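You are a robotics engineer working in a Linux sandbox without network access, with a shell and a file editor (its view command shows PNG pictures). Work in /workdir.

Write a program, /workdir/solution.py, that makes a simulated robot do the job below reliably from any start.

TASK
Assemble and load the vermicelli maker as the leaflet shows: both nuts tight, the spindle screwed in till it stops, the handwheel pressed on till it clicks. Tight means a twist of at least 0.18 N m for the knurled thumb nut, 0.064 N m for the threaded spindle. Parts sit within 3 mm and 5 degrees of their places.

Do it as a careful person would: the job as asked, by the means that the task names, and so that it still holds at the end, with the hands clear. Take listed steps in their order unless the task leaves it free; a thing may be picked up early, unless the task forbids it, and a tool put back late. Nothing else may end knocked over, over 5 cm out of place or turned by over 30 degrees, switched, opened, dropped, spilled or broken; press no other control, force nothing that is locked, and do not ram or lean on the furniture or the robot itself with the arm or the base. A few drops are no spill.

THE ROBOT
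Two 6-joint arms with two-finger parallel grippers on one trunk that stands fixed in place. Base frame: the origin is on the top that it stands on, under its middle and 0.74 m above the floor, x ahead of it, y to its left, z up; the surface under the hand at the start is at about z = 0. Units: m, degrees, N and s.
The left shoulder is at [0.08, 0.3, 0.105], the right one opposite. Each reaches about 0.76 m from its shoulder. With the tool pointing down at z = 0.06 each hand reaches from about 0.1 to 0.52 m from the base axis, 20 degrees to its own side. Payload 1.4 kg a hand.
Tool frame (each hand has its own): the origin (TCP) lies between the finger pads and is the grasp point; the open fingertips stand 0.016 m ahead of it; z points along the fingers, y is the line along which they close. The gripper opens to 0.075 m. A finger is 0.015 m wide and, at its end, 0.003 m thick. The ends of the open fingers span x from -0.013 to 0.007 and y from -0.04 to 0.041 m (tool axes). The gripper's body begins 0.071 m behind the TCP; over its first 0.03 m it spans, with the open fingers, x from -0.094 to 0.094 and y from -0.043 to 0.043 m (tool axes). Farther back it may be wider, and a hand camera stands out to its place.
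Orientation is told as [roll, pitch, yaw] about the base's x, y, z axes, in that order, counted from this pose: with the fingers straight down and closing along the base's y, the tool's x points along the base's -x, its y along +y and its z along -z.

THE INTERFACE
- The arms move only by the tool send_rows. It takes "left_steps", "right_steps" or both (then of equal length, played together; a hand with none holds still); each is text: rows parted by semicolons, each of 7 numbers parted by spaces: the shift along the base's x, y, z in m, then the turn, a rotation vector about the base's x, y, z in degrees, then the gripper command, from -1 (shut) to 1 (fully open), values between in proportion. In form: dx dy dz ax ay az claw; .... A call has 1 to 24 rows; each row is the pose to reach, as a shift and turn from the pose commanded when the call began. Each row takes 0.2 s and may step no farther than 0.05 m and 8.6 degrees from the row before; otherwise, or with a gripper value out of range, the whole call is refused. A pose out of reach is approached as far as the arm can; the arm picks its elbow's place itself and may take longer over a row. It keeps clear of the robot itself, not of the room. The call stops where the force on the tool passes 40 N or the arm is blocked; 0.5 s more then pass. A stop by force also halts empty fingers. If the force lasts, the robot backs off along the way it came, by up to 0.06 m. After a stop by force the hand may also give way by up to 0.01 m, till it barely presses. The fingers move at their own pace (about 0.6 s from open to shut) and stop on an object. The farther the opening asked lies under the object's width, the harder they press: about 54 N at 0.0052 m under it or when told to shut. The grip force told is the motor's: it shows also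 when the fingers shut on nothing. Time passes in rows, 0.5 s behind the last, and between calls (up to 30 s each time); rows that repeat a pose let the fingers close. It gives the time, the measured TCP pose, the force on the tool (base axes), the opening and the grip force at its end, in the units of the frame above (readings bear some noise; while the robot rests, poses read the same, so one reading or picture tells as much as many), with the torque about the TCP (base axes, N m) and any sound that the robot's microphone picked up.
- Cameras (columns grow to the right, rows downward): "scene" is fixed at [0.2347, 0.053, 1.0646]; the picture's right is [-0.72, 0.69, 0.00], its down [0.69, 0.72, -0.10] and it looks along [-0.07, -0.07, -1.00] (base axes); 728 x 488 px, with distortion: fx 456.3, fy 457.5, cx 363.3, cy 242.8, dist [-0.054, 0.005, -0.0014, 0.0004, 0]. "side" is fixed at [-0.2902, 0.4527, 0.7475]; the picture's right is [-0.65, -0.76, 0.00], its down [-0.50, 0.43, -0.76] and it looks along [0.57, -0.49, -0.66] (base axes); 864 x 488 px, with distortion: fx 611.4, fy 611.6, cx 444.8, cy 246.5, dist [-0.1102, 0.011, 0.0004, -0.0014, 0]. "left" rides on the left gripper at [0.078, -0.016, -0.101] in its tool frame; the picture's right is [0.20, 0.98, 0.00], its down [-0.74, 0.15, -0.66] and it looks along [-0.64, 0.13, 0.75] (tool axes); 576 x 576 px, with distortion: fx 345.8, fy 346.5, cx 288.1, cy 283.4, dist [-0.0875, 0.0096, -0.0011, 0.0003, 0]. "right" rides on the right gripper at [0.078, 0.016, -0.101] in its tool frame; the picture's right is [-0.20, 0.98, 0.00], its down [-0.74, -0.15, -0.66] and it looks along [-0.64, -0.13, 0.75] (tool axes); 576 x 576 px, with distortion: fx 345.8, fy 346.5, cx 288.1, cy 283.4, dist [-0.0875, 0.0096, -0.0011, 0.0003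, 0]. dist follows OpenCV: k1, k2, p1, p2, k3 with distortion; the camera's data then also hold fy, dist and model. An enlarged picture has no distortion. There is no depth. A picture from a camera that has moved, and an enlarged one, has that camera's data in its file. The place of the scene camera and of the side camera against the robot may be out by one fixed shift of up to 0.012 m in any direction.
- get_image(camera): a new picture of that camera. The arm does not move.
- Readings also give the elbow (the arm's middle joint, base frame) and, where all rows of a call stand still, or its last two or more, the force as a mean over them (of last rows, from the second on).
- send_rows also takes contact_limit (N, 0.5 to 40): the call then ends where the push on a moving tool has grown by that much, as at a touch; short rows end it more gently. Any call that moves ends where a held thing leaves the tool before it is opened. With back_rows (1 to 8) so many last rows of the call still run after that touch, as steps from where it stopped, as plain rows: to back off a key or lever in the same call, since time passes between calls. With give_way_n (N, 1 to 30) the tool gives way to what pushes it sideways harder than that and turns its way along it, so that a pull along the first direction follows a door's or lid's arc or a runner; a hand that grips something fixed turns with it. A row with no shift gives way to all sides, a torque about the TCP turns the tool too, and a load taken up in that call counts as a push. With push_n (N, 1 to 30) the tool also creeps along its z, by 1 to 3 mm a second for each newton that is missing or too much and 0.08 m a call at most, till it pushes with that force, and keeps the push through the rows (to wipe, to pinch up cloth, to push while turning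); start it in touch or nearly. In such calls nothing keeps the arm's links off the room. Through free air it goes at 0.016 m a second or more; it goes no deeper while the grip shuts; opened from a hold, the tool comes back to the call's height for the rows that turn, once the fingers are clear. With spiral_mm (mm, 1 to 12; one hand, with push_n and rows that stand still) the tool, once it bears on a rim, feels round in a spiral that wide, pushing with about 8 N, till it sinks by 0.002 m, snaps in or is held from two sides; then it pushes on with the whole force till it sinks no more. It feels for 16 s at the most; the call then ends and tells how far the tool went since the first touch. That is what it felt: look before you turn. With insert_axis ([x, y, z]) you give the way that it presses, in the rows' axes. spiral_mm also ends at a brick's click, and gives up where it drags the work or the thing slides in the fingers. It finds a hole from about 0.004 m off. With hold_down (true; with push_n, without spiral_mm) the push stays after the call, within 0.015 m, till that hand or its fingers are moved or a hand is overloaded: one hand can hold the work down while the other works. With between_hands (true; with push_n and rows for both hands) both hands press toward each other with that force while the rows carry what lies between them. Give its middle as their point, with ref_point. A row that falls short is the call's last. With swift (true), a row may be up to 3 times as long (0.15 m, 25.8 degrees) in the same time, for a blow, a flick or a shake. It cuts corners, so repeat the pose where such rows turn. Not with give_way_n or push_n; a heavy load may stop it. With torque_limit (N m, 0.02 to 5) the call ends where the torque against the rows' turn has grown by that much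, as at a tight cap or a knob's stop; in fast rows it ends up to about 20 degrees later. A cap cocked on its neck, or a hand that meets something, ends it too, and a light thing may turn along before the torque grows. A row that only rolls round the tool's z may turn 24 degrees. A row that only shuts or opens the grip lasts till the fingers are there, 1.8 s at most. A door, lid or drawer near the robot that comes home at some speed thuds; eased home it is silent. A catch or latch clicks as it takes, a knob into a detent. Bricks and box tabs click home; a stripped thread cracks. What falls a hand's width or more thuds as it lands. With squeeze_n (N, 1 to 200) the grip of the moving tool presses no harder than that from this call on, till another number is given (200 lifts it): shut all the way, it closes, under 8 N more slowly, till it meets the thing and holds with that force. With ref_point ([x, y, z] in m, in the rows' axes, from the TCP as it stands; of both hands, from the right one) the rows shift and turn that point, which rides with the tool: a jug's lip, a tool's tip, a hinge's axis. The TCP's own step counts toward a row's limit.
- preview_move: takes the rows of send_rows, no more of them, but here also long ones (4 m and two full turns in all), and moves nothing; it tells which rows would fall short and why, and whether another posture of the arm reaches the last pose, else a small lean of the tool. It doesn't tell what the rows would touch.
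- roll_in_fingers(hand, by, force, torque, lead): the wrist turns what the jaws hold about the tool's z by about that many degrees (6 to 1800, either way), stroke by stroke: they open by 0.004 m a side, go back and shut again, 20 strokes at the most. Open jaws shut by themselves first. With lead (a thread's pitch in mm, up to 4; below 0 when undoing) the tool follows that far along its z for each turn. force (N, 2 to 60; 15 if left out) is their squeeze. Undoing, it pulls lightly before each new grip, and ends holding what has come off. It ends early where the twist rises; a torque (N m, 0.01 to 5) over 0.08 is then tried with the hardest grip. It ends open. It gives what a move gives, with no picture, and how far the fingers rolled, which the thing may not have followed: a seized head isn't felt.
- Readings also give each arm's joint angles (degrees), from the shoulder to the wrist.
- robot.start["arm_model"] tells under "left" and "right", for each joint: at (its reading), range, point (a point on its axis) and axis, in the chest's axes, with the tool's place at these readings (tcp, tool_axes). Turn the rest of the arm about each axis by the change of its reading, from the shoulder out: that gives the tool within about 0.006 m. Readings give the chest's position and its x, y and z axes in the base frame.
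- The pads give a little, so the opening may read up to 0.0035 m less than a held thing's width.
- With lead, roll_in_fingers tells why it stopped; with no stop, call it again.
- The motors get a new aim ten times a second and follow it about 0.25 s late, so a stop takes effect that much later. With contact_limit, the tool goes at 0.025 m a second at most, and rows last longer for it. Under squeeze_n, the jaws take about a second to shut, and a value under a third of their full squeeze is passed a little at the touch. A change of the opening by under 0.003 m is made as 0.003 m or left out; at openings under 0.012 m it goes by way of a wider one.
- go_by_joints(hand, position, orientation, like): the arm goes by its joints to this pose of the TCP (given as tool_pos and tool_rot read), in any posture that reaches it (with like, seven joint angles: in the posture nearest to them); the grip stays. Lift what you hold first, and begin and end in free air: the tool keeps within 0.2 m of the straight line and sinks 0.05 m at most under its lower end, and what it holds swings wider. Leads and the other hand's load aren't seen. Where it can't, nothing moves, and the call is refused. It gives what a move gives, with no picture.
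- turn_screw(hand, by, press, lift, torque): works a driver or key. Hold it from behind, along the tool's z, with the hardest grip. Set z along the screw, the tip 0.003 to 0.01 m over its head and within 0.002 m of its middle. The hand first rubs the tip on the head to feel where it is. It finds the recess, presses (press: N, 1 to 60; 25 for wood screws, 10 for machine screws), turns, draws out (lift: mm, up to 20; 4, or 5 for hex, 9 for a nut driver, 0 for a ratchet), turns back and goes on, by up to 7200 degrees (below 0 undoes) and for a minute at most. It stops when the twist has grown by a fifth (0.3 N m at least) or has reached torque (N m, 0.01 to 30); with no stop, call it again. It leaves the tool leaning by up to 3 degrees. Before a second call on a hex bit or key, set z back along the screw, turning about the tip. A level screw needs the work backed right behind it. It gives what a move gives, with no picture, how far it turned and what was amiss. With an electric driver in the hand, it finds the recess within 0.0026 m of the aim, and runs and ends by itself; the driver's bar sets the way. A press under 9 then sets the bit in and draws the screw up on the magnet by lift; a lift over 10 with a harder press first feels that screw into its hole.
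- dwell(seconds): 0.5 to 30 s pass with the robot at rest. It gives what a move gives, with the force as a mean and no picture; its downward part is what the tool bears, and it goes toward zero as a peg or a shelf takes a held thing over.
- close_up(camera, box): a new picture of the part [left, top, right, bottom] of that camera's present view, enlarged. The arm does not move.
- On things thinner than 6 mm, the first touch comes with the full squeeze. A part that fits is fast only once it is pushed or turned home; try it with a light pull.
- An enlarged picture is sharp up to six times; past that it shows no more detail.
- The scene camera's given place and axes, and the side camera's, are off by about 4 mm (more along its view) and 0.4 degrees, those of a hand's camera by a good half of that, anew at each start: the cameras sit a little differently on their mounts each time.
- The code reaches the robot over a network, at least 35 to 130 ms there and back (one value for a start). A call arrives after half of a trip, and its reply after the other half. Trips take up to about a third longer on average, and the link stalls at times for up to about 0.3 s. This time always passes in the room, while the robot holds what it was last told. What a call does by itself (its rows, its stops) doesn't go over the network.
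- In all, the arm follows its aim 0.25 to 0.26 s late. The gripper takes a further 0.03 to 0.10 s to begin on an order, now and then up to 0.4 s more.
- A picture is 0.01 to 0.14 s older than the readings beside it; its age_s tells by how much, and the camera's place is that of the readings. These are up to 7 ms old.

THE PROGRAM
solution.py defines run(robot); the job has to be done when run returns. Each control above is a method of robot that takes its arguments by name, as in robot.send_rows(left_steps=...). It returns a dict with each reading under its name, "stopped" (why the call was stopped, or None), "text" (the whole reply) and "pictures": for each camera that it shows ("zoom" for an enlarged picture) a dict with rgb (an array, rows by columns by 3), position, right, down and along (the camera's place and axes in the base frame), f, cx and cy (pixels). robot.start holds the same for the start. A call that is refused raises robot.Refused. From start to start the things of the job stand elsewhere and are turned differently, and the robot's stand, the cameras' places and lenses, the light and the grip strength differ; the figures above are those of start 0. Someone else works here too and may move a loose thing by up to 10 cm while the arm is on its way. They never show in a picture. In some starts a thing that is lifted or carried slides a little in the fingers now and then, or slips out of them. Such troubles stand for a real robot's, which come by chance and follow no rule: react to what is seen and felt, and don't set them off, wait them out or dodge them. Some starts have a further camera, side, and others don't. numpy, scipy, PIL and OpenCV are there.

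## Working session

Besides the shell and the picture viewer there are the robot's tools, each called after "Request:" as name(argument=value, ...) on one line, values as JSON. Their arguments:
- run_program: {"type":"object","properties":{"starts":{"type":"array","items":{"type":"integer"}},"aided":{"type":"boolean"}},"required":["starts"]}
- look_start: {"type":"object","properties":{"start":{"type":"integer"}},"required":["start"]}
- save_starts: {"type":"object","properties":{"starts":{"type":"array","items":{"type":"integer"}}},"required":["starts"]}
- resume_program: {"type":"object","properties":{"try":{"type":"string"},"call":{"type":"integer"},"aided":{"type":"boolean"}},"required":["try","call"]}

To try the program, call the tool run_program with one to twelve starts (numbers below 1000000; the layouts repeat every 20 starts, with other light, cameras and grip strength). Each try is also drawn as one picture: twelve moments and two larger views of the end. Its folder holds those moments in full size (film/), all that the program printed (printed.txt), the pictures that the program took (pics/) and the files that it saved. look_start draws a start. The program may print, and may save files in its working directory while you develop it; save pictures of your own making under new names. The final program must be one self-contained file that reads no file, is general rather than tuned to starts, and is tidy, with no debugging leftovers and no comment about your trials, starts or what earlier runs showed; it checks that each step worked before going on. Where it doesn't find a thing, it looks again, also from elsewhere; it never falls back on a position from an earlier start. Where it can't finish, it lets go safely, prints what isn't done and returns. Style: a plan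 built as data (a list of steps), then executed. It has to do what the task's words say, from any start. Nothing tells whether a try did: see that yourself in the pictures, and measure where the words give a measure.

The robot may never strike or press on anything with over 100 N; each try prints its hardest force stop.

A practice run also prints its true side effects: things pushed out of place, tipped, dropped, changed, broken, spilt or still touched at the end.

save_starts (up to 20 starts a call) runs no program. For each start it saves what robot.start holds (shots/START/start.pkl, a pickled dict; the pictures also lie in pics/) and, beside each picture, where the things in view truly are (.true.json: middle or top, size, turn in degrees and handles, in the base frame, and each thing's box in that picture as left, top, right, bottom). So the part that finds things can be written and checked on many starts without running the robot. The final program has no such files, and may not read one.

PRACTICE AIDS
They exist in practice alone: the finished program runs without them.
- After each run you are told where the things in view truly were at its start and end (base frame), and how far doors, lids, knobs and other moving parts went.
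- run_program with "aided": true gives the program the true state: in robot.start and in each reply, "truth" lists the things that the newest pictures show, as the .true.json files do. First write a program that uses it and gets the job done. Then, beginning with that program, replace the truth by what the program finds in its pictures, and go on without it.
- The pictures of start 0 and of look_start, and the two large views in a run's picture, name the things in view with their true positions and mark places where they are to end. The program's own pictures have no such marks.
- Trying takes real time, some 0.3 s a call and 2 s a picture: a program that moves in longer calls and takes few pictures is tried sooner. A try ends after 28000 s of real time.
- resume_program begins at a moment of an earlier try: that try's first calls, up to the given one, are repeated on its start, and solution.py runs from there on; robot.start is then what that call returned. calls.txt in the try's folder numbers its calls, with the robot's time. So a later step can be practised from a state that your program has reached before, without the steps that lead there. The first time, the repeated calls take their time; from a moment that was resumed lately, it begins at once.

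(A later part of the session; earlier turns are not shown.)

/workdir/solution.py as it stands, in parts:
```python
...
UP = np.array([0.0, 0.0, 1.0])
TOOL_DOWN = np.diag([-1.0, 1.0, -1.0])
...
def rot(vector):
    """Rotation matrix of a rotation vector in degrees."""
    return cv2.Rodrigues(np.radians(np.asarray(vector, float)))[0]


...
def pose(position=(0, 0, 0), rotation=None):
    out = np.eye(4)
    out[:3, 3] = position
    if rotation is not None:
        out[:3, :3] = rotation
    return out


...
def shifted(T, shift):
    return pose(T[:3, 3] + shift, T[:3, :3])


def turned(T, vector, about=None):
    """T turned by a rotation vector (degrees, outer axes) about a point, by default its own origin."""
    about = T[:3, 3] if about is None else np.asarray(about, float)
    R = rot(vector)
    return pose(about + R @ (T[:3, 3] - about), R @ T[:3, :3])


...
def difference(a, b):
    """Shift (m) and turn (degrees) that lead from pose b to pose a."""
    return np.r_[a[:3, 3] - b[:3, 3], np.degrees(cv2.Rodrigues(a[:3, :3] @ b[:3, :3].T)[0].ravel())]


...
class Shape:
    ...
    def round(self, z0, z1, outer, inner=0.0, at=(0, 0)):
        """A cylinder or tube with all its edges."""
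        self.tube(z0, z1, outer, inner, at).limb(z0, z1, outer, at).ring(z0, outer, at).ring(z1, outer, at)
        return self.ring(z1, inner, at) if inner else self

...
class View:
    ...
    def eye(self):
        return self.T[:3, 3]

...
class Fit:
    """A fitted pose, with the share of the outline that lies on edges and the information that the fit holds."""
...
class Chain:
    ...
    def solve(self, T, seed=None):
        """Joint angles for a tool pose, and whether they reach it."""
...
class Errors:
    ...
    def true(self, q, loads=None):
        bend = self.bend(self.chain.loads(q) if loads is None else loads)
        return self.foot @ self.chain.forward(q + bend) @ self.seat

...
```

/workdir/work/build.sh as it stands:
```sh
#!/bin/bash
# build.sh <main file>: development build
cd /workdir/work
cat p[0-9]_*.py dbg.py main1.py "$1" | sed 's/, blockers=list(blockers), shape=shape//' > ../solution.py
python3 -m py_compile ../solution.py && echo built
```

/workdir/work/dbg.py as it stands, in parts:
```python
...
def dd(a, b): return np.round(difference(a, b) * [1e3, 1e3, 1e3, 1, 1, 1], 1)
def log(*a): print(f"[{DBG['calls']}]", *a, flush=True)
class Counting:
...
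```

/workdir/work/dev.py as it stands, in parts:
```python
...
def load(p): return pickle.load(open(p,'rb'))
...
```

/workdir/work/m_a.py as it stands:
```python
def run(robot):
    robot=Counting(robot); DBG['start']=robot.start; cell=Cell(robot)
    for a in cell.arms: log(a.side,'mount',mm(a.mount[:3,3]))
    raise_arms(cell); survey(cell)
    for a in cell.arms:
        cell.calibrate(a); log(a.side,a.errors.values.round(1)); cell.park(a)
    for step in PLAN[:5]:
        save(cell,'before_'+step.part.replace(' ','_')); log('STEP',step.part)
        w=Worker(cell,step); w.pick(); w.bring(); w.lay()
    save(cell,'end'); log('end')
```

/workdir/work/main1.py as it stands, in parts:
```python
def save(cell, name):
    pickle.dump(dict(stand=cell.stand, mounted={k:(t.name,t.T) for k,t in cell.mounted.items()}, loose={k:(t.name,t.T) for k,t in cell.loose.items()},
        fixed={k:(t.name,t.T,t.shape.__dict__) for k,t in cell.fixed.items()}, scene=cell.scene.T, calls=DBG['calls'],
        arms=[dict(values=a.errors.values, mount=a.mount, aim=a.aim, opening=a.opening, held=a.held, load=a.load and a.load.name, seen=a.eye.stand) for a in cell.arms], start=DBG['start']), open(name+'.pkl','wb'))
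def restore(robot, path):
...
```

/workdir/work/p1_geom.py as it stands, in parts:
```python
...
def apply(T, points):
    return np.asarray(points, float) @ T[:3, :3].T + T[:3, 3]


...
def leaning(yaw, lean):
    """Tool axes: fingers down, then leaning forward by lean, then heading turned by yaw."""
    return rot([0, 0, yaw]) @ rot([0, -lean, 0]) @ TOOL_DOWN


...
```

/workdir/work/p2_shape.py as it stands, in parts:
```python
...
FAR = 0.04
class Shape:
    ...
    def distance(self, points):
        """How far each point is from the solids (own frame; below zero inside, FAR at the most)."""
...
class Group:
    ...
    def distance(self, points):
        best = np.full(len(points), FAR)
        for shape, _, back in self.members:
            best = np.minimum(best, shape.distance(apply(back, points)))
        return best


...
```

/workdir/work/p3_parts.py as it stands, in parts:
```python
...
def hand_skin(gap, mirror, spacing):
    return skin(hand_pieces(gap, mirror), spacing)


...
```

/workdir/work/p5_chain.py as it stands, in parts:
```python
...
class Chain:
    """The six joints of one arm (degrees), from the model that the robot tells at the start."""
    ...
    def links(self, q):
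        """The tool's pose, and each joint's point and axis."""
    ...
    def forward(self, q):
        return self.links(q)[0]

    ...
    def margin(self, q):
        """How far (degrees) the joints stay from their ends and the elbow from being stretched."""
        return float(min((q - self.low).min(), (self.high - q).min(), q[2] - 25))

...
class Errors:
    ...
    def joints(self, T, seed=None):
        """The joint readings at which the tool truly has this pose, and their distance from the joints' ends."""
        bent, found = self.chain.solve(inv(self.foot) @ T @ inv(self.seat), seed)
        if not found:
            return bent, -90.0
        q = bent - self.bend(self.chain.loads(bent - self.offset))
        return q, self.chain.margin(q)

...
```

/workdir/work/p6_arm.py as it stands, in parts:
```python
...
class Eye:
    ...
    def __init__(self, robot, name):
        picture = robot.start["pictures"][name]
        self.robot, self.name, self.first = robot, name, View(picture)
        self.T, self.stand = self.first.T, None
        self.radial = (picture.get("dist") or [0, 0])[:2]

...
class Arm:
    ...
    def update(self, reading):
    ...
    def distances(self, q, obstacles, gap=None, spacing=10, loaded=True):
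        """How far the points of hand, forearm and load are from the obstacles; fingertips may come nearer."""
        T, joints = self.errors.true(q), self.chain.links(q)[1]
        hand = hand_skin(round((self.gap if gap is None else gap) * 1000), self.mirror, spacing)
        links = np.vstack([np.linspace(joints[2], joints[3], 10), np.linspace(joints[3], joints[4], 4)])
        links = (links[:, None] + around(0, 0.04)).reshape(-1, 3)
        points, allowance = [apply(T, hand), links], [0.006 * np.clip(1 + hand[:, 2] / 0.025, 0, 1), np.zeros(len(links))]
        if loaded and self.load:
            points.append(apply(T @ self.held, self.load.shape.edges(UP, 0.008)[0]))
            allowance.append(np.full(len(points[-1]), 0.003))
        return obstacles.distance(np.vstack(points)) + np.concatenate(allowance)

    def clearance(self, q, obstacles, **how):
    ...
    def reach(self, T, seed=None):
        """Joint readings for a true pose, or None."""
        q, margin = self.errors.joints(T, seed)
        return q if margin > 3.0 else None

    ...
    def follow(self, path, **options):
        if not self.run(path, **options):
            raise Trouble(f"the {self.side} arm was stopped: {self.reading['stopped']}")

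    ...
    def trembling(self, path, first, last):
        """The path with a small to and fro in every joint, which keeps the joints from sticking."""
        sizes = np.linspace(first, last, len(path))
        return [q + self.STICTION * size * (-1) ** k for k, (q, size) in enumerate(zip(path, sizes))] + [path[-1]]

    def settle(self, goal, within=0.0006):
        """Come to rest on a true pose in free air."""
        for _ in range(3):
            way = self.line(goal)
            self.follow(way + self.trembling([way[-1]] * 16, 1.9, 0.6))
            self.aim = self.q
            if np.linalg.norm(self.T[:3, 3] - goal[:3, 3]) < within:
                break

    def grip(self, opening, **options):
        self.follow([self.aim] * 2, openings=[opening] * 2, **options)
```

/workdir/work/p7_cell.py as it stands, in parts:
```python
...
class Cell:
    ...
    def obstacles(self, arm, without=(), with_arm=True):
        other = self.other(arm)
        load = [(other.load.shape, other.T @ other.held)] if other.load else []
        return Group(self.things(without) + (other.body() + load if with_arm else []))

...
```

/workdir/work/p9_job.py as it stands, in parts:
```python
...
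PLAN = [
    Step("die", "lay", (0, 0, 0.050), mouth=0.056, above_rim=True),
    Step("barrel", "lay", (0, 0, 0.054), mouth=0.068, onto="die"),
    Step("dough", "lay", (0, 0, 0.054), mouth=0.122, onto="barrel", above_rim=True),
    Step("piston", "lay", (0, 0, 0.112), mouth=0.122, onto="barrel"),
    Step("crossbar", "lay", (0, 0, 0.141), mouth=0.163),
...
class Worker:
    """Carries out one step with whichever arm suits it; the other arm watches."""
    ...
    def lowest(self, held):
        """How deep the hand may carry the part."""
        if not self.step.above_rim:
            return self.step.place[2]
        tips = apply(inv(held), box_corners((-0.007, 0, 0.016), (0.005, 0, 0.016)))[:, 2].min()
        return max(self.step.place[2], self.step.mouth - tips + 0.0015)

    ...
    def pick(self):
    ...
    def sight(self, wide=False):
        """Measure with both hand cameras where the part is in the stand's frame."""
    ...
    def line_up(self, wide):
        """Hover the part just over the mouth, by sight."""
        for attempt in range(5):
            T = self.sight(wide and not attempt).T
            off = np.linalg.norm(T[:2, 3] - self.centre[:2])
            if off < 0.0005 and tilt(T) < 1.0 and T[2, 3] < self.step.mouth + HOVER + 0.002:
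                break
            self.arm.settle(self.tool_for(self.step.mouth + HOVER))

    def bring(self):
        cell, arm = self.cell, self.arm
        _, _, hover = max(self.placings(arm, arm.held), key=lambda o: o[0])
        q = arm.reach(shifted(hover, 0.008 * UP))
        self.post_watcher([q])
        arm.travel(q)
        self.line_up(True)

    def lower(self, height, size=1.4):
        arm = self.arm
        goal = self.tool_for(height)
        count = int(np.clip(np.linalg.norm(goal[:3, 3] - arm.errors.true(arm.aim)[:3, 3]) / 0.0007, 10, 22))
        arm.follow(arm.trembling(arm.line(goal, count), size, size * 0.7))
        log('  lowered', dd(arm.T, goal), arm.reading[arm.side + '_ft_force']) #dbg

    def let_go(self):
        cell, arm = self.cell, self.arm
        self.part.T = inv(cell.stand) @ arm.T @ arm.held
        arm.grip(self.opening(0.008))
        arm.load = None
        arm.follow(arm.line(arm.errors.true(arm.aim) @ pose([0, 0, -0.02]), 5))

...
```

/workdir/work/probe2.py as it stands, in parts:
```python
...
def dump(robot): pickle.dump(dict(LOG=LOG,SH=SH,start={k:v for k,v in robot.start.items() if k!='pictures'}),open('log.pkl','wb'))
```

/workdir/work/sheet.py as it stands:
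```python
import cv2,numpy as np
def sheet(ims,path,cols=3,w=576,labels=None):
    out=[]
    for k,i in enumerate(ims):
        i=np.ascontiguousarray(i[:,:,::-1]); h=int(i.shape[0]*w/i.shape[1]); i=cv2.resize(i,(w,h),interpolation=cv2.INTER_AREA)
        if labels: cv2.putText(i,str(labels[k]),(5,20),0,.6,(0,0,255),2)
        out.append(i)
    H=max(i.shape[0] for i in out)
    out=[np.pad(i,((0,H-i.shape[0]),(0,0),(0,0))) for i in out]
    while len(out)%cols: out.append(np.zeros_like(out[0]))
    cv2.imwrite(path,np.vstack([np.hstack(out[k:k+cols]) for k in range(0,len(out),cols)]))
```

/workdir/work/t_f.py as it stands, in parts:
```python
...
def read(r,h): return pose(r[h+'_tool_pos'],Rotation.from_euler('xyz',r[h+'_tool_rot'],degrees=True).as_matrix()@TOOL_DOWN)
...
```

```bash
cd /workdir/work; sed -i 's/self.radial = (picture.get("dist") or \[0, 0\])\[:2\]/self.radial = np.zeros(2) if picture.get("dist") is None else np.array(picture["dist"][:2])/' p6_arm.py
cat > mock.py <<'E'
"""Kinematic stand-in for smoke tests: python3 mock.py START (uses ../solution.py)."""
import sys,pickle,json,glob,os,time,numpy as np
def main(start):
    os.makedirs('/tmp/mock',exist_ok=True); os.chdir('/tmp/mock')
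    G={'__name__':'__main__'}; exec(compile(open('/workdir/solution.py').read(),'solution.py','exec'),G)
    globals().update({k:G[k] for k in 'pose rot rotvec turned shifted Rotation TOOL_DOWN Fit difference UP'.split()})
    st=pickle.load(open(f'/workdir/shots/{start}/start.pkl','rb')); things={}
    for f in glob.glob(f'/workdir/shots/{start}/pics/*.true.json'):
        for t in json.load(open(f))['things']: things[t['name'],tuple(t['centre'])]=t
    things=list(things.values())
    class R:
        class Refused(Exception): pass
        def __init__(s):
            s.start=st; s.r={k:v for k,v in st.items() if k!='pictures'}; s.t=0
            s.T={h:pose(st[h+'_tool_pos'],Rotation.from_euler('xyz',st[h+'_tool_rot'],degrees=True).as_matrix()@TOOL_DOWN) for h in('left','right')}
            s.ch={h:G['Chain'](st,h) for h in s.T}
        def send_rows(s,**k):
            for h in s.T:
                if h+'_steps' not in k: continue
                rows=np.array([r.split() for r in k[h+'_steps'].split(';')],float); assert len(rows)<=24 and abs(rows[:,6]).max()<=1.00001
                T0=P=s.T[h]
                for r in rows:
                    T=turned(shifted(T0,r[:3]),r[3:6]); d=difference(T,P); P=T; s.t+=.2
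                    assert np.linalg.norm(d[:3])<=.05 and np.linalg.norm(d[3:])<=8.6,d
                s.T[h]=T; s.r[h+'_tool_pos']=list(T[:3,3]); s.r[h+'_tool_rot']=list(Rotation.from_matrix(T[:3,:3]@TOOL_DOWN).as_euler('xyz',degrees=True))
                q=s.ch[h].solve(T)[0]; s.r[h+'_joint angles']=[q[0],q[1],0,*q[2:]]
                w=sys._getframe(); width=0
                while w:
                    if type(w.f_locals.get('self')).__name__=='Worker': width=w.f_locals['self'].grip.width
                    w=w.f_back
                s.r[h+'_finger_gap']=max((rows[-1,6]+1)/2*.075,width)
            s.t+=.5; return dict(s.r,text='',stopped=None,clock=s.t)
        def dwell(s,**k): return dict(s.r,text='',stopped=None)
        def get_image(s,camera): return dict(pictures={camera:dict(st['pictures'][camera],dist=None)},truth=things)
        def close_up(s,camera,box): return dict(pictures={'zoom':dict(st['pictures'][camera],dist=None)},truth=things)
    G['fit']=lambda shape,guess,*a,**k: Fit(guess,.9,100,np.eye(6))
    G['keep']=lambda *a,**k: None
    def identify(kind,view,point,blockers):
        t=min(things,key=lambda t:np.linalg.norm(np.array(t['centre'])-point)+(not t['name'].endswith(kind))); sh=G['SHAPES'][kind]
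        b=min((b for b in things if b['name'] in('barrel board','spindle board')),key=lambda b:np.linalg.norm(np.array(b['centre'])-point)); o=(point-b['centre'])[:2]/[.13,.1125]
        out=np.array([np.sign(o[0]),0,0]) if abs(o[0])>abs(o[1]) else np.array([0,np.sign(o[1]),0])
        Rm=rot([0,0,t['yaw']-90]) if kind=='crossbar' else rot([0,0,t['yaw']])@rot([0,90,0]) if t['tilt']>80 else rot(np.cross(UP,out)*t['tilt'])
        return Fit(pose(point-Rm@((sh.low+sh.high)/2),Rm),.9,100,None)
    G['identify']=identify
    r=R(); t=time.time(); G['run'](r); print('sim time',round(r.t),'cpu',round(time.time()-t))
if __name__=='__main__': main(int(sys.argv[1]))
E
./build.sh m_a.py; python3 mock.py 6 2>&1 | grep -v "near\|wide\|  part\|lowered\|see " | tail -70
```

```text
built
[116]   robot: 
[117]   robot: 
[117]   at grip [-0. -0.  0.  0.  0.  0.]
[118]   robot: 
[119]   robot: 
[119]   gap 42.0 0.2 [-0. -0.  0.  0.  0.  0.]
[120]   robot: 
[121]   load dough 0.9 100 [ 0. -0. -0.  0.  0.  0.] gap 42.0
[122]   robot: 
[123]   robot: 
[124]   robot: 
[129]   robot: 
[132]   robot: 
[135]   robot: 
[138]   robot: 
[139]   robot: 
[141] STEP piston
[141]   hold left 10 0.0 18.4 15.0
[141]   hold left 15 0.0 18.4 16.3
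[141]   hold left 20 0.0 18.4 16.3
[141]   hold left 25 0.0 18.4 16.3
[141]   hold left 30 0.0 18.4 16.2
[142]   robot: 
[143]   robot: 
[144]   robot: 
[146]   robot: 
[148]   robot: 
[149]   robot: 
[149]   at grip [-0.  0.  0.  0.  0. -0.]
[150]   robot: 
[151]   robot: 
[151]   gap 15.0 0.2 [-0.  0.  0.  0.  0. -0.]
[152]   robot: 
[153]   load piston 0.9 100 [ 0. -0. -0.  0.  0.  0.] gap 15.0
[154]   robot: 
[155]   robot: 
[156]   robot: 
[161]   robot: 
[164]   robot: 
[167]   robot: 
[170]   robot: 
[171]   robot: 
[173] STEP crossbar
[173]   hold right 15 0.0 16.7 16.9
[173]   hold right 20 0.0 16.6 17.7
[173]   hold right 25 0.0 16.5 17.7
[173]   hold right 30 0.0 15.7 17.7
[173]   hold right 35 0.0 14.7 17.7
[174]   robot: 
[175]   robot: 
[176]   robot: 
[178]   robot: 
[180]   robot: 
[181]   robot: 
[181]   at grip [-0. -0.  0. -0.  0.  0.]
[182]   robot: 
[183]   robot: 
[183]   gap 28.0 0.0 [-0. -0.  0. -0.  0.  0.]
[184]   robot: 
[185]   load crossbar 0.9 100 [-0. -0.  0.  0.  0.  0.] gap 28.0
[186]   robot: 
[187]   robot: 
[188]   robot: 
[193]   robot: 
[196]   robot: 
[199]   robot: 
[202]   robot: 
[203]   robot: 
[205] end
sim time 257 cpu 11
```

```bash
cd /workdir/work; sed -i "s/extra = \[l for l in r\['text'\].split('\\\\n') if not/extra = [l for l in r['text'].split('\\\\n') if l and not/" dbg.py; grep -n extra dbg.py | head -2; cat >> main1.py <<'E'
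def quiet(f):
    def run(robot):
        sys.stdout=open('log.txt','w')
        try: f(robot)
        except Exception:
            import traceback; traceback.print_exc(file=sys.stdout); print(traceback.format_exc()[-300:],file=sys.__stdout__)
        finally: sys.stdout.flush(); sys.stdout=sys.__stdout__
    return run
E
sed -i '1s/^/@quiet\n/' m_a.py; ./build.sh m_a.py; python3 mock.py 6; grep "hold\|STEP" /tmp/mock/log.txt | head -20
```

```text
17:                extra = [l for l in r['text'].split('\n') if l and not l.startswith(('clock', 'left_', 'right_', 'chest', 'left joints', 'right joints'))]
18:                if extra: log('  robot:', ' | '.join(extra)[:400])
built
sim time 257 cpu 11
[44] STEP die
[44]   hold left 0 -0.027 16.1 9.4
[44]   hold left 0 0.027 16.4 9.5
[44]   hold left 5 -0.027 16.4 9.3
[44]   hold left 5 0.027 16.4 10.2
[44]   hold left 10 -0.027 16.4 9.4
[44]   hold left 10 0.027 16.4 10.2
[76] STEP barrel
[76]   hold left 10 0.0 18.4 17.7
[76]   hold left 15 0.0 18.4 18.1
[76]   hold left 20 0.0 18.4 18.2
[76]   hold left 25 0.0 18.4 18.2
[109] STEP dough
[109]   hold left 20 0.0 18.3 9.9
[109]   hold left 30 0.0 18.2 9.9
[109]   hold left 40 0.0 18.2 9.7
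[141] STEP piston
[141]   hold left 10 0.0 18.4 15.0
[141]   hold left 15 0.0 18.4 16.3
[141]   hold left 20 0.0 18.4 16.3
```

Request:
run_program(starts=[6], aided=true)

```text
start 6: the program ran to its end; ended at 279 s after 147 calls; force stops 0; side effects: none; picture: runs/010_start6/film.png
truly, at the start (base frame, m): brass noodle die middle [0.2, 0.122, 0.017], turned 10.0 degrees; press barrel middle [0.184, 0.263, 0.042], turned 37.0 degrees; roll of rice dough middle [0.308, 0.266, 0.037], turned 167.0 degrees; press piston middle [0.327, 0.156, 0.02], turned -119.0 degrees; press crossbar middle [0.379, -0.255, 0.024], turned 94.0 degrees; knurled thumb nut middle [0.176, -0.295, 0.016], turned -74.0 degrees; knurled thumb nut middle [0.231, -0.398, 0.009], turned 3.0 degrees; threaded spindle middle [0.27, -0.35, 0.055], turned -90.0 degrees; press handwheel middle [0.287, -0.214, 0.021], turned 4.0 degrees; pink napkin middle [0.333, 0.398, 0.019], its own corners [[0.314, 0.342, 0.001], [0.227, 0.374, 0.017], [0.283, 0.443, 0.001], [0.459, 0.348, 0.006]], 26% lying open; spindle board middle [0.275, -0.275, 0.019], turned -90.0 degrees; barrel board middle [0.275, 0.165, 0.004], turned -90.0 degrees; vermicelli maker leaflet middle [0.521, -0.126, 0.133], turned -89.0 degrees; yellow t-shirt middle [0.341, -0.517, 0.032], its own corners (two of the hem, then the upper outer ends) [[0.239, -0.544, 0.002], [0.328, -0.559, 0.001], [0.414, -0.589, 0.003], [0.303, -0.424, 0.001]], the middle of its top edge [0.437, -0.483, 0.009], 23% lying open; vermicelli maker stand middle [0.21, -0.055, 0.082], turned -90.0 degrees
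truly, at the end (base frame, m): brass noodle die middle [0.211, -0.055, 0.06], turned 12.0 degrees; press barrel middle [0.184, 0.263, 0.042], turned 37.0 degrees; roll of rice dough middle [0.308, 0.266, 0.037], turned 167.0 degrees; press piston middle [0.327, 0.156, 0.02], turned -119.0 degrees; press crossbar middle [0.379, -0.255, 0.024], turned 94.0 degrees; knurled thumb nut middle [0.176, -0.295, 0.016], turned -74.0 degrees; knurled thumb nut middle [0.231, -0.398, 0.009], turned 3.0 degrees; threaded spindle middle [0.27, -0.35, 0.055], turned -90.0 degrees; press handwheel middle [0.287, -0.214, 0.021], turned 4.0 degrees; barrel board middle [0.275, 0.165, 0.004], turned -90.0 degrees; pink napkin middle [0.333, 0.398, 0.019], its own corners [[0.314, 0.342, 0.001], [0.227, 0.374, 0.017], [0.283, 0.443, 0.001], [0.459, 0.348, 0.006]], 26% lying open; spindle board middle [0.275, -0.275, 0.019], turned -90.0 degrees; vermicelli maker stand middle [0.21, -0.055, 0.082], turned -90.0 degrees; yellow t-shirt middle [0.341, -0.517, 0.032], its own corners (two of the hem, then the upper outer ends) [[0.239, -0.544, 0.002], [0.328, -0.559, 0.001], [0.414, -0.589, 0.003], [0.303, -0.424, 0.001]], the middle of its top edge [0.437, -0.483, 0.009], 23% lying open; vermicelli maker leaflet middle [0.521, -0.126, 0.133], turned -89.0 degrees
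^^^^^^^^^^^^^^^^^^
  File "solution.py", line 846, in glide
    self.follow(self.line(goal))
    ~~~~~~~~~~~^^^^^^^^^^^^^^^^^
  File "solution.py", line 839, in follow
    raise Trouble(f"the {self.side} arm was stopped: {self.reading['stopped']}")
<run_path>.Trouble: the left arm was stopped: None
```

```bash
cd /workdir; grep -v "hold " runs/010_start6/log.txt | cut -c1-220 | head -110
```

```text
[0] left mount [  78.6  -16.9 -100.5]
[0] right mount [ 78.   17.2 -98.1]
[6] scene 0.83 [-6.8  4.1 10.3 -0.2  0.6 -0. ]
[9] die 0.95 201 [0.2 0.5 0.1] tilt 0 0
[10] barrel 0.82 242 [0.1 0.7 0. ] tilt 0 0
[11] dough 0.68 181 [-0.8  2.6 -9.4] tilt 0 0
[12] piston 0.87 146 [0.5 0.3 0.8] tilt 1 0
[13] crossbar 0.86 327 [-0.1 -2.5 -6.8] tilt 2 0
[14] 0 nut 0.88 76 [0.3 0.6 1.1] tilt 2 0
[15] 1 nut 0.91 73 [-0.5  0.3  0.1] tilt 9 9
[16] handwheel 0.83 233 [-0.4 -1.5 -5.4] tilt 1 0
[28] left [ 0.2  0.3 -1.  -0.1  0.7  0.9  0.   0.   0.1  0.3  0.1 -0.   0.   0.  -0.  -0.   0.1 -0.  -0.1 -0.4 -0.1 -0.  -0.1  0.  -2.1  1.4 -0.3  0.3 -0.5 -0. ]
[43] right [ 0.1  0.7 -2.1 -1.  -0.   0.7 -0.   0.1  0.3 -0.1  0.   0.   0.   0.  -0.  -0.   0.   0.   0.5  0.2 -0.7  0.2  0.   0.  -6.8 -1.8 -0.4 -0.  -0.7  0. ]
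[44] STEP die
[47]   see die 0.88 266 [-0.9  0.1 -0.9 -0.2 -0.3 -0. ] z 7.2 tilt 0.2
[49]   see die 0.85 259 [ 0.  -0.2  0.4  0.1 -0.   0. ] z 7.6 tilt 0.2
[51]   at grip [ 0.5 -1.3  1.6 -0.4 -0.3 -0. ]
[53]   gap 3.4 51.1 [ 0.6 -1.1  1.6 -0.4 -0.3  0.1]
[55]   load die 0.85 204 [-0.7  0.8  1.4  0.5  0.5 -0. ] gap 3.4
[60]   wide right 0.67 383 [ 1.1  1.4 -0.1  0.3 -0.5  0.3]
[61]   near right 0.81 272 [-0.9 -0.8  0.9 -0.1  0.1 -0.3]
[62]   wide left 0.76 284 [-2.3 -0.4  0.7 -0.   0.4 -0.4]
[63]   near left 0.77 181 [ 0.4  0.1  0.1 -0.1 -0.   0.1]
[63]   part 0.78 431 [-0.4  0.2  0.5 -0.1  1.1  0. ] at [0.8 2.6 4.8] tilt 1.9
[67]   near right 0.79 275 [-0.7 -0.2  0.2 -0.   0.1 -0.1]
[68]   near left 0.74 188 [ 1.1  0.8 -0.5  0.  -0.   0.1]
[68]   part 0.8 432 [-0.1  0.1  0.   0.2  0.2 -0. ] at [-0.8 -1.6  6.1] tilt 0.2
[72]   near right 0.81 288 [-0.1 -0.5 -0.2 -0.1  0.1 -0.1]
[73]   near left 0.75 186 [-0.7 -0.5 -0.1  0.  -0.1 -0. ]
[73]   part 0.8 432 [ 0.   0.  -0.2  0.2 -0.2 -0. ] at [0.5 0.2 5.6] tilt 0.2
[76]   near right 0.83 271 [-0.  -0.   0.1 -0.   0.  -0. ]
[77]   near left 0.76 186 [ 0.5  0.4  0.1 -0.  -0.   0. ]
[77]   part 0.81 432 [ 0.   0.  -0.1  0.1 -0.1  0. ] at [-0.7 -0.6  5. ] tilt 0.2
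[81]   near right 0.81 282 [ 0.1  0.3  0.2  0.   0.  -0. ]
[82]   near left 0.77 188 [-0.  -0.3  0.1 -0.  -0.   0.1]
[82]   part 0.81 431 [-0.   0.1  0.   0.1 -0.1  0. ] at [ 0.4 -0.4  5. ] tilt 0.3
[86]   lowered [ 1.6 -1.6  4.5 -0.6 -0.5  0.1] [-0.2, -1.2, -0.2]
[87]   near right 0.78 219 [ 0.1  0.   0.   0.   0.  -0. ]
[88]   near left 0.77 199 [ 0.3  0.  -0.1 -0.  -0.   0. ]
[88]   part 0.81 430 [-0.1  0.   0.1 -0.1  0.2 -0. ] at [ 1.5 -1.9 -0.3] tilt 0.7
[90]   near right 0.82 280 [-0. -0.  0. -0.  0.  0.]
[91]   near left 0.77 190 [-0.1  0.2 -0.2  0.1 -0.  -0. ]
[91]   part 0.82 433 [ 0.  -0.1 -0.1 -0.  -0.  -0. ] at [ 0.6 -0.3  5.1] tilt 0.1
[95]   near right 0.83 269 [ 0.2 -0.2 -0.  -0.  -0.  -0.1]
[96]   near left 0.76 179 [-0.1 -0.2  0.1 -0.  -0.  -0. ]
[96]   part 0.81 432 [ 0.   0.  -0.   0.1 -0.1 -0. ] at [-0.8  1.1  5. ] tilt 0.4
[100]   near right 0.82 276 [ 0.1 -0.1 -0.  -0.  -0.   0. ]
[101]   near left 0.8 190 [-0.8 -0.1 -0.1  0.  -0.1 -0.1]
[101]   part 0.81 432 [-0.   0.1  0.1  0.1 -0.1  0. ] at [ 1.2 -0.   5.1] tilt 0.0
[104]   near right 0.83 266 [-0. -0.  0. -0. -0.  0.]
[105]   near left 0.77 183 [ 1.   0.1  0.3 -0.1 -0.   0.1]
[105]   part 0.81 432 [-0.   0.  -0.   0.   0.1  0. ] at [-0.8  0.   4.5] tilt 0.1
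[109]   near right 0.8 284 [-0.1  0.  -0.1 -0.   0.   0. ]
[110]   near left 0.77 193 [ 0.1  0.2  0.  -0.  -0.   0.1]
[110]   part 0.81 432 [ 0.   0.  -0.   0.1 -0.1  0. ] at [ 0.8 -1.2  5.7] tilt 0.3
[114]   lowered [-0.4 -0.3  3.2 -0.2 -0.1 -0.1] [1.5, -2.7, 0.1]
[115]   near right 0.82 213 [ 0.1 -0.1  0.  -0.   0.   0. ]
[116]   near left 0.8 179 [-0.8 -0.5  0.  -0.  -0.  -0.1]
[116]   part 0.82 432 [-0.   0.1  0.   0.1  0.1 -0. ] at [ 0.4  0.2 -1.7] tilt 0.1
[120]   near right 0.82 279 [-0.1  0.  -0.  -0.   0.   0. ]
[121]   near left 0.77 191 [ 0.5  0.3  0.  -0.  -0.  -0. ]
[121]   part 0.82 431 [-0.  -0.  -0.   0.   0.1 -0. ] at [-0.1 -0.6  6.2] tilt 0.2
[123]   near right 0.82 273 [-0. -0. -0. -0.  0.  0.]
[124]   near left 0.78 189 [ 0.3  0.2 -0.3  0.1 -0.   0. ]
[124]   part 0.81 432 [ 0.  -0.1 -0.1 -0.1  0.  -0. ] at [-0.4 -0.2  5.4] tilt 0.1
[125]   lowered [ 0.2 -0.9  3.2 -0.3 -0.1 -0.1] [0.5, -1.1, -0.7]
[126]   near right 0.81 222 [-0. -0.  0. -0.  0.  0.]
[127]   near left 0.8 193 [-0.3 -0.4  0.   0.  -0.   0. ]
[127]   part 0.82 432 [-0.1  0.   0.1 -0.   0.1 -0. ] at [ 0.4 -0.5 -1.6] tilt 0.4
[131]   near right 0.83 268 [ 0.2 -0.1 -0.1 -0.   0.  -0.1]
[132]   near left 0.8 189 [ 0.2  0.4  0.1 -0.  -0.   0. ]
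[132]   part 0.82 431 [ 0.   0.  -0.   0.1 -0.  -0. ] at [-0.1  0.   4.6] tilt 0.2
[133]   lowered [ 0.7 -0.6  0.9 -0.1 -0.   0.3] [1.1, -1.9, 1.4]
[134]   near right 0.81 229 [-0. -0.  0. -0. -0.  0.]
[135]   near left 0.79 193 [-0.1 -0.4  0.2 -0.   0.   0.1]
[135]   part 0.82 427 [-0.1  0.1  0.1  0.1  0.   0. ] at [ 0.8 -0.3 -4.1] tilt 0.0
[136]   lowered [ 0.7 -0.3  2.5 -0.3 -0.3 -0. ] [1.3, -0.5, 1.0]
[137]   near right 0.82 231 [-0. -0.  0. -0. -0.  0.]
[138]   near left 0.8 193 [-0.   0.  -0.2  0.  -0.   0. ]
[138]   part 0.82 429 [-0.  -0.   0.  -0.1  0.1 -0. ] at [ 0.9 -0.4 -4.3] tilt 0.5
[141]   near right 0.46 495 [-0. -0. -0. -0.  0.  0.]
[142]   near left 0.44 464 [-0.2  0.1  0.1 -0.   0.  -0. ]
[142]   part 0.81 468 [ 0.  -0.   0.9 -0.4 -1.6  0. ] at [ 0.9 -0.5 -5.1] tilt 1.9
[142] STEP barrel
[146]   see barrel 0.9 214 [-1.3  1.8 -0.8  0.5  0.6  0. ] z 7.2 tilt 0.8
[147]   robot: left hand out of reach, approached as far as the arm can: row 5 (row 5: the arm would meet the robot's body; short by 0.005 m and 0.0 degrees)
Traceback (most recent call last):
  File "solution.py", line 1357, in run
    try: f(robot)
         ~^^^^^^^
  File "solution.py", line 1371, in run
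    w=Worker(cell,step); w.pick(); w.bring(); w.lay()
                         ~~~~~~^^
  File "solution.py", line 1168, in pick
  File "solution.py", line 846, in glide
    self.follow(self.line(goal))
    ~~~~~~~~~~~^^^^^^^^^^^^^^^^^
  File "solution.py", line 839, in follow
    raise Trouble(f"the {self.side} arm was stopped: {self.reading['stopped']}")
<run_path>.Trouble: the left arm was stopped: None
```

```bash
cd /workdir/work; cat > m_b.py <<'E'
@quiet
def run(robot):
    robot=Counting(robot); cell=restore(robot,'/workdir/runs/010_start6/before_die.pkl'); rng=np.random.default_rng(0); out=[]
    for arm in cell.arms:
        n=0
        while n<110:
            r=rng.uniform(.08,.22) if n<70 else rng.uniform(.2,.35); a=np.radians(rng.uniform(-90,60) if n<70 else rng.uniform(-95,-45))*-arm.mirror
            T=pose([.06+r*np.cos(a),arm.chain.base[1]+r*np.sin(a),rng.uniform(.03,.3)],leaning(np.degrees(a)+rng.uniform(-90,90),rng.uniform(0,50)))
            q=arm.reach(T)
            if q is None: continue
            n+=1; path=np.linspace(arm.aim,q,9)[1:]; o=arm.chain.forward(arm.aim)
            text=';'.join(' '.join(f'{v:.5f}' for v in [*difference(arm.chain.forward(p),o),1]) for p in path)
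            try: t=robot.preview_move(**{arm.side+'_steps':text})['text']
            except robot.Refused as e: t='refused '+str(e)
            out.append((arm.side,path,t))
    pickle.dump(out,open('prev.pkl','wb'))
E
./build.sh m_b.py; sed -n 40,48p ../runs/010_start6/calls.txt | cut -c1-150
```

```text
built
40 48.9 s send_rows
41 49.0 s close_up
42 52.2 s send_rows
43 52.2 s close_up
44 55.2 s send_rows
45 58.4 s send_rows
46 60.8 s send_rows
47 60.9 s close_up
48 63.0 s send_rows
```

Request:
resume_program(try="010_start6", call=44, aided=true)

```text
start 6: the program ran to its end; ended at 71 s after 221 calls; force stops 0; side effects: none; picture: runs/011_start6/film.png
truly, at the start (base frame, m): brass noodle die middle [0.2, 0.122, 0.017], turned 10.0 degrees; press barrel middle [0.184, 0.263, 0.042], turned 37.0 degrees; roll of rice dough middle [0.308, 0.266, 0.037], turned 167.0 degrees; press piston middle [0.327, 0.156, 0.02], turned -119.0 degrees; press crossbar middle [0.379, -0.255, 0.024], turned 94.0 degrees; knurled thumb nut middle [0.176, -0.295, 0.016], turned -74.0 degrees; knurled thumb nut middle [0.231, -0.398, 0.009], turned 3.0 degrees; threaded spindle middle [0.27, -0.35, 0.055], turned -90.0 degrees; press handwheel middle [0.287, -0.214, 0.021], turned 4.0 degrees; pink napkin middle [0.333, 0.398, 0.019], its own corners [[0.314, 0.342, 0.001], [0.227, 0.374, 0.017], [0.283, 0.443, 0.001], [0.459, 0.348, 0.006]], 26% lying open; spindle board middle [0.275, -0.275, 0.019], turned -90.0 degrees; barrel board middle [0.275, 0.165, 0.004], turned -90.0 degrees; vermicelli maker leaflet middle [0.521, -0.126, 0.133], turned -89.0 degrees; yellow t-shirt middle [0.341, -0.517, 0.032], its own corners (two of the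 hem, then the upper outer ends) [[0.239, -0.544, 0.002], [0.328, -0.559, 0.001], [0.414, -0.589, 0.003], [0.303, -0.424, 0.001]], the middle of its top edge [0.437, -0.483, 0.009], 23% lying open; vermicelli maker stand middle [0.21, -0.055, 0.082], turned -90.0 degrees
truly, at the end (base frame, m): brass noodle die middle [0.2, 0.122, 0.017], turned 10.0 degrees; press barrel middle [0.184, 0.263, 0.042], turned 37.0 degrees; roll of rice dough middle [0.308, 0.266, 0.037], turned 167.0 degrees; press piston middle [0.327, 0.156, 0.02], turned -119.0 degrees; press crossbar middle [0.379, -0.255, 0.024], turned 94.0 degrees; knurled thumb nut middle [0.176, -0.295, 0.016], turned -74.0 degrees; knurled thumb nut middle [0.231, -0.398, 0.009], turned 3.0 degrees; threaded spindle middle [0.27, -0.35, 0.055], turned -90.0 degrees; press handwheel middle [0.287, -0.214, 0.021], turned 4.0 degrees; spindle board middle [0.275, -0.275, 0.019], turned -90.0 degrees; pink napkin middle [0.333, 0.398, 0.019], its own corners [[0.314, 0.342, 0.001], [0.227, 0.374, 0.017], [0.283, 0.443, 0.001], [0.459, 0.348, 0.006]], 26% lying open; barrel board middle [0.275, 0.165, 0.004], turned -90.0 degrees; vermicelli maker stand middle [0.21, -0.055, 0.082], turned -90.0 degrees; yellow t-shirt middle [0.341, -0.517, 0.032], its own corners (two of the hem, then the upper outer ends) [[0.239, -0.544, 0.002], [0.328, -0.559, 0.001], [0.414, -0.589, 0.003], [0.303, -0.424, 0.001]], the middle of its top edge [0.437, -0.483, 0.009], 23% lying open; vermicelli maker leaflet middle [0.521, -0.126, 0.133], turned -89.0 degrees
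```

```bash
cd /workdir/work; cat ../runs/011_start6/log.txt | tail -5; cat > t_self.py <<'E'
from dev import *
import re
O=load('../runs/011_start6/prev.pkl'); st=load('../shots/6/start.pkl')
if __name__=='__main__':
  seen=set()
  for s,p,t in O:
    k=re.sub(r'[-\d.]+','#',t)[:120]
    if k not in seen and len(seen)<6: seen.add(k); print(t[:520]); print('--')
E
python3 t_self.py
```

```text
every row is in reach
--
left hand would fall short: row 8 (row 8: the arm would meet the robot's body; short by 0.025 m and 5.0 degrees; no clear posture reaches the last pose from here; it does with the tool turned by [11.0, 10.0, 0.0] degrees about the base axes)
--
left hand would fall short: row 5, 6, 7, 8 (row 5: the arm would meet the robot's body; short by 0.007 m and 1.0 degrees; no clear posture reaches the last pose from here; it does with the tool turned by [-7.0, 26.0, 13.0] degrees about the base axes)
--
left hand would fall short: row 6, 7, 8 (row 6: the arm would meet the robot's body; short by 0.008 m and 4.0 degrees; no clear posture reaches the last pose from here)
--
left hand would fall short: row 7, 8 (row 7: the arm would meet the robot's body; short by 0.02 m and 3.0 degrees; no clear posture reaches the last pose from here)
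--
right hand would fall short: row 6, 7, 8 (row 6: the arm would meet the robot's body; short by 0.031 m and 9.0 degrees; no clear posture reaches the last pose from here)
--
```

```bash
cd /workdir/work; cat > t_self2.py <<'E'
from t_self import *
import re
rows=[]
for s,p,t in O:
    ch=Chain(st,s); m=re.search(r'short: row (\d+)',t); first=int(m.group(1)) if m else 9
    if m and 'body' not in t: print(t[:150]); continue
    for k,q in enumerate(p[:first],1):
        T,J,A=ch.links(q); P=apply(T,hand_skin(75,1 if s=='right' else -1,10))
        def seg(a,b,P):
            u=np.clip((P-a)@(b-a)/((b-a)@(b-a)),0,1); return np.linalg.norm(P-a-u[:,None]*(b-a),axis=1).min()
        rows.append((k==first,seg(ch.base*[1,1,0],ch.base*[1,1,0]+[0,0,.105],P),seg(J[1],J[2],P),seg(J[2],J[3],P),seg(np.zeros(3),np.array([0,0,.15]),P),q[2],q[3],q[5]))
R=np.array(rows,float); bad=R[R[:,0]==1]; ok=R[R[:,0]==0]
print(len(bad),len(ok)); print((bad[np.argsort(np.minimum(bad[:,1],bad[:,2]))][:,1:]*[1e3,1e3,1e3,1e3,1,1,1]).round(0)[-22:])
for j in (1,2,3,4): print(j,np.sort(ok[:,j])[:8].round(3))
E
python3 t_self2.py
```

```text
34 1699
[[ 53.  36.  36. 179. 134.  63. -19.]
 [ 64.  36.  40. 251. 135.  67. -25.]
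 [ 55.  37.  39. 347. 148.  60. -53.]
 [ 49.  37.  40. 260. 147.  46.  16.]
 [ 45.  38.  34. 195. 147.  75.  44.]
 [ 57.  39.  41. 249. 139.  72.  44.]
 [ 58.  39.  40. 316. 146.  37. -11.]
 [ 56.  39.  38. 333. 139.  75. -79.]
 [ 52.  40.  40. 290. 136.  57.  -3.]
 [ 44.  40.  30. 223. 146.  81.  52.]
 [ 54.  40.  41. 295. 136.  58.  -0.]
 [ 59.  41.  38. 340. 137.  76. -66.]
 [ 54.  41.  41. 213. 135.  58.  -1.]
 [ 60.  43.  37. 229. 131.  82.  50.]
 [ 53.  44.  36. 241. 147.  64.  34.]
 [ 64.  44.  35. 253. 140.  76. -98.]
 [ 61.  48.  40. 192. 141.  43.  -4.]
 [ 64.  59.  29. 306. 157.  56. -82.]
 [208. 183.  29.  16. 109.  73.  89.]
 [226. 193.  38.  33. 102.  77.  86.]
 [229. 200.  40.  13. 105.  67. -72.]
 [235. 214.  33.  10. 114.  57.  88.]]
1 [0.053 0.053 0.054 0.056 0.056 0.057 0.06  0.061]
2 [0.033 0.033 0.035 0.035 0.037 0.037 0.038 0.038]
3 [0.028 0.028 0.028 0.028 0.028 0.028 0.028 0.028]
4 [0.001 0.011 0.026 0.027 0.028 0.028 0.029 0.03 ]
```

```bash
cd /workdir/work
python3 - <<'E'
s=open('p6_arm.py').read()
s=s.replace('''        return obstacles.distance(np.vstack(points)) + np.concatenate(allowance)
''','''        own = np.minimum(from_segment(points[0], joints[1], joints[2]) - 0.04,
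                         from_segment(points[0], joints[0] - 0.06 * UP, joints[0] + 0.04 * UP) - 0.052)
        return np.concatenate([obstacles.distance(np.vstack(points)) + np.concatenate(allowance), np.minimum(own, FAR)])
''')
s=s.replace('''            self.follow(way + self.trembling([way[-1]] * 16, 1.9, 0.6))
            self.aim = self.q
''','''            self.follow(way + self.trembling([way[-1]] * 16, 1.9, 0.6))
            self.aim = self.aim + 0.7 * (self.q - self.aim)
''').replace("def settle(self, goal, within=0.0006):","def settle(self, goal, within=0.001):")
open('p6_arm.py','w').write(s)
s=open('p1_geom.py').read()
s+='''

def from_segment(points, a, b):
    share = np.clip((points - a) @ (b - a) / np.dot(b - a, b - a), 0, 1)
    return np.linalg.norm(points - a - np.outer(share, b - a), axis=1)
'''
open('p1_geom.py','w').write(s)
s=open('p5_chain.py').read()
s=s.replace("q[2] - 25))","q[2] - 25, 155 - q[2]))").replace("the elbow from being stretched","the elbow from being stretched or folded")
open('p5_chain.py','w').write(s)
s=open('p9_job.py').read()
s=s.replace("for attempt in range(5):\n            T = self.sight","for attempt in range(3):\n            T = self.sight").replace("off < 0.0005","off < 0.001")
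open('p9_job.py','w').write(s)
E
cat > m_b.py <<'E'
def lay(self):
    arm, step = self.arm, self.step
    self.lower(step.mouth + 0.001)
    t=arm.reading['clock']; T0=arm.T; a=arm.aim
    ok=arm.run([arm.aim]*4, push_n=8 if self.kind!='dough' else 3, spiral_mm=3, insert_axis=[0,0,-1]) if self.kind!='dough' else self.lower(self.lowest(arm.held) - 0.001)
    log('spiral',ok,round(arm.reading['clock']-t,1),dd(arm.T,T0),arm.reading[arm.side+'_ft_force'])
    self.sight(); arm.aim=arm.q
    T0=arm.T; self.let_go(); log('retreated',dd(arm.T,arm.errors.true(arm.aim)))
    self.part.T[2, 3] = step.place[2]
    self.part.T = self.sight().T
    self.cell.mounted[step.part] = self.part
    arm.settle(arm.errors.true(arm.aim),.002); log('settled',dd(arm.T,arm.errors.true(arm.aim)))
@quiet
def run(robot):
    robot=Counting(robot); cell=restore(robot,'/workdir/runs/010_start6/before_die.pkl')
    for step in PLAN[:5]:
        save(cell,'before_'+step.part.replace(' ','_')); log('STEP',step.part)
        w=Worker(cell,step); w.pick(); w.bring(); lay(w)
    save(cell,'end'); log('end')
E
./build.sh m_b.py
```

```text
built
```

Request:
resume_program(try="010_start6", call=44, aided=true)

```text
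start 6: the program ran to its end; ended at 264 s after 88 calls; force stops 0; side effects: none; picture: runs/012_start6/film.png
truly, at the start (base frame, m): brass noodle die middle [0.2, 0.122, 0.017], turned 10.0 degrees; press barrel middle [0.184, 0.263, 0.042], turned 37.0 degrees; roll of rice dough middle [0.308, 0.266, 0.037], turned 167.0 degrees; press piston middle [0.327, 0.156, 0.02], turned -119.0 degrees; press crossbar middle [0.379, -0.255, 0.024], turned 94.0 degrees; knurled thumb nut middle [0.176, -0.295, 0.016], turned -74.0 degrees; knurled thumb nut middle [0.231, -0.398, 0.009], turned 3.0 degrees; threaded spindle middle [0.27, -0.35, 0.055], turned -90.0 degrees; press handwheel middle [0.287, -0.214, 0.021], turned 4.0 degrees; pink napkin middle [0.333, 0.398, 0.019], its own corners [[0.314, 0.342, 0.001], [0.227, 0.374, 0.017], [0.283, 0.443, 0.001], [0.459, 0.348, 0.006]], 26% lying open; spindle board middle [0.275, -0.275, 0.019], turned -90.0 degrees; barrel board middle [0.275, 0.165, 0.004], turned -90.0 degrees; vermicelli maker leaflet middle [0.521, -0.126, 0.133], turned -89.0 degrees; yellow t-shirt middle [0.341, -0.517, 0.032], its own corners (two of the hem, then the upper outer ends) [[0.239, -0.544, 0.002], [0.328, -0.559, 0.001], [0.414, -0.589, 0.003], [0.303, -0.424, 0.001]], the middle of its top edge [0.437, -0.483, 0.009], 23% lying open; vermicelli maker stand middle [0.21, -0.055, 0.082], turned -90.0 degrees
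truly, at the end (base frame, m): brass noodle die middle [0.21, -0.054, 0.059], turned 13.0 degrees; press barrel middle [0.21, -0.054, 0.088], turned -53.0 degrees; roll of rice dough middle [0.308, 0.267, 0.037], turned 167.0 degrees; press piston middle [0.327, 0.156, 0.02], turned -119.0 degrees; press crossbar middle [0.379, -0.255, 0.024], turned 94.0 degrees; knurled thumb nut middle [0.176, -0.295, 0.016], turned -74.0 degrees; knurled thumb nut middle [0.231, -0.398, 0.009], turned 3.0 degrees; threaded spindle middle [0.27, -0.35, 0.055], turned -90.0 degrees; press handwheel middle [0.287, -0.214, 0.021], turned 4.0 degrees; barrel board middle [0.275, 0.165, 0.004], turned -90.0 degrees; pink napkin middle [0.333, 0.398, 0.019], its own corners [[0.314, 0.342, 0.001], [0.227, 0.374, 0.017], [0.283, 0.443, 0.001], [0.459, 0.348, 0.006]], 26% lying open; spindle board middle [0.275, -0.275, 0.019], turned -90.0 degrees; vermicelli maker stand middle [0.21, -0.055, 0.082], turned -90.0 degrees; yellow t-shirt middle [0.341, -0.517, 0.032], its own corners (two of the hem, then the upper outer ends) [[0.239, -0.544, 0.002], [0.328, -0.559, 0.001], [0.414, -0.589, 0.003], [0.303, -0.424, 0.001]], the middle of its top edge [0.437, -0.483, 0.009], 23% lying open; vermicelli maker leaflet middle [0.521, -0.126, 0.133], turned -89.0 degrees
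(robot)
         ~^^^^^^^
  File "solution.py", line 1386, in run
    w=Worker(cell,step); w.pick(); w.bring(); lay(w)
                         ~~~~~~^^
  File "solution.py", line 1188, in pick
    raise Trouble(f"the fingers missed the {self.kind}")
<run_path>.Trouble: the fingers missed the dough
```

```bash
cd /workdir; grep -v "hold \|near " runs/012_start6/log.txt | cut -c1-420 | head -110
```

```text
[45] STEP die
[48]   see die 0.87 266 [-0.7  0.4 -0.5 -0.1 -0.3 -0. ] z 7.6 tilt 0.2
[50]   see die 0.84 259 [ 0.2 -0.3 -0.2 -0.  -0.  -0. ] z 7.3 tilt 0.3
[52]   at grip [ 0.6 -1.   2.6 -0.5 -0.3  0.2]
[54]   gap 3.4 51.4 [ 0.2 -1.3  2.2 -0.4 -0.2  0.1]
[56]   load die 0.87 205 [-0.5  0.8  1.8  0.5  0.6 -0. ] gap 3.4
[61]   wide right 0.69 389 [ 0.7  1.4 -0.1  0.3 -0.4  0.4]
[63]   wide left 0.77 285 [-1.9 -0.1  0.3 -0.   0.4 -0.4]
[64]   part 0.78 432 [-0.2  0.2  0.3  0.   0.6  0. ] at [1.4 2.3 5.6] tilt 1.5
[69]   part 0.81 433 [-0.   0.  -0.1  0.1 -0.1 -0. ] at [-0.7 -0.1  5. ] tilt 0.3
[70]   lowered [ 1.1  0.1  0.8 -0.  -0.1  0.3] [-0.6, -0.5, -1.1]
[71]   robot: the left tool went since the first touch: [0.0001, -0.0003, -0.0001]
[71] spiral True 17.8 [-0.7  0.1 -9.2 -0.8 -0.5 -0.1] [-1.9, 3.8, 6.9]
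[73]   part 0.82 430 [-0.7  0.2  0.7  0.1  1.7 -0. ] at [ 0.  -0.2 -5.4] tilt 1.4
[75] retreated [  4.1  -5.6 -16.4  -0.6  -0.3  -0. ]
[77]   part 0.81 457 [-0.3  0.8 -0.   0.7 -1.1  0. ] at [-0.3  0.6 -6. ] tilt 0.1
[80] settled [-0.   0.1 -0.6  0.1  0.  -0.1]
[80] STEP barrel
[84]   see barrel 0.82 270 [-0.1  2.   0.3  0.5  0.2  0. ] z 8.3 tilt 0.6
[86]   see barrel 0.82 326 [-0.6 -0.1 -0.   0.1  0.1  0. ] z 8.3 tilt 0.7
[88]   at grip [ 0.  -1.   1.5 -0.1 -0.   0.1]
[90]   gap 49.4 51.3 [ 0.1 -0.7  1.5 -0.1 -0.   0.2]
[92]   load barrel 0.85 298 [ 0.3  0.1  1.4  0.1 -0.1 -0. ] gap 49.4
[98]   wide right 0.73 448 [-0.5  0.2  0.9  0.3 -0.1 -0. ]
[100]   wide left 0.79 306 [-0.4 -0.1  0.6  0.1 -0.2 -0.1]
[101]   part 0.88 348 [-0.1  0.2  0.2  0.  -0.  -0. ] at [-0.3  3.1 10. ] tilt 0.6
[106]   part 0.87 369 [ 0.   0.1  0.1 -0.  -0.  -0. ] at [-1.  -0.2  4.3] tilt 0.2
[109]   part 0.87 367 [-0. -0. -0. -0.  0.  0.] at [-0.4 -0.1  4.6] tilt 0.2
[110]   lowered [ 0.1 -0.4 -0.1  0.  -0.2  0. ] [1.0, -2.1, 0.0]
[111]   robot: the left tool went since the first touch: [-0.0003, -0.0001, -0.0005]
[111] spiral True 18.5 [ -0.7   1.9 -16.5  -5.7  -2.1   0.3] [0.0, -1.4, 7.6]
[113]   part 0.8 367 [-1.6  5.7 -0.2  5.4  1.5  0.1] at [  0.3   0.1 -13.7] tilt 0.9
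[115] retreated [ -6.2  13.7 -28.9   5.3   2.3  -0.1]
[117]   part 0.84 438 [-0.1  0.1  0.1  0.5  0.7  0. ] at [  0.2   0.2 -13.9] tilt 0.0
[120] settled [ 0.   0.2 -0.2  0.   0.  -0. ]
[120] STEP dough
[124]   see dough 0.68 260 [2.5 0.5 7.1 0.4 0.4 0. ] z 5.7 tilt 0.6
[126]   see dough 0.66 312 [-0.6 -0.5  0.5 -0.  -0.2 -0. ] z 6.2 tilt 0.6
[128]   at grip [ 0.7  0.   2.8 -0.1 -0.4 -0.1]
[130]   gap 36.5 4.7 [ 0.7  0.3  1.4 -0.1 -0.1 -0. ]
Traceback (most recent call last):
  File "solution.py", line 1364, in run
    try: f(robot)
         ~^^^^^^^
  File "solution.py", line 1386, in run
    w=Worker(cell,step); w.pick(); w.bring(); lay(w)
                         ~~~~~~^^
  File "solution.py", line 1188, in pick
    raise Trouble(f"the fingers missed the {self.kind}")
<run_path>.Trouble: the fingers missed the dough
```

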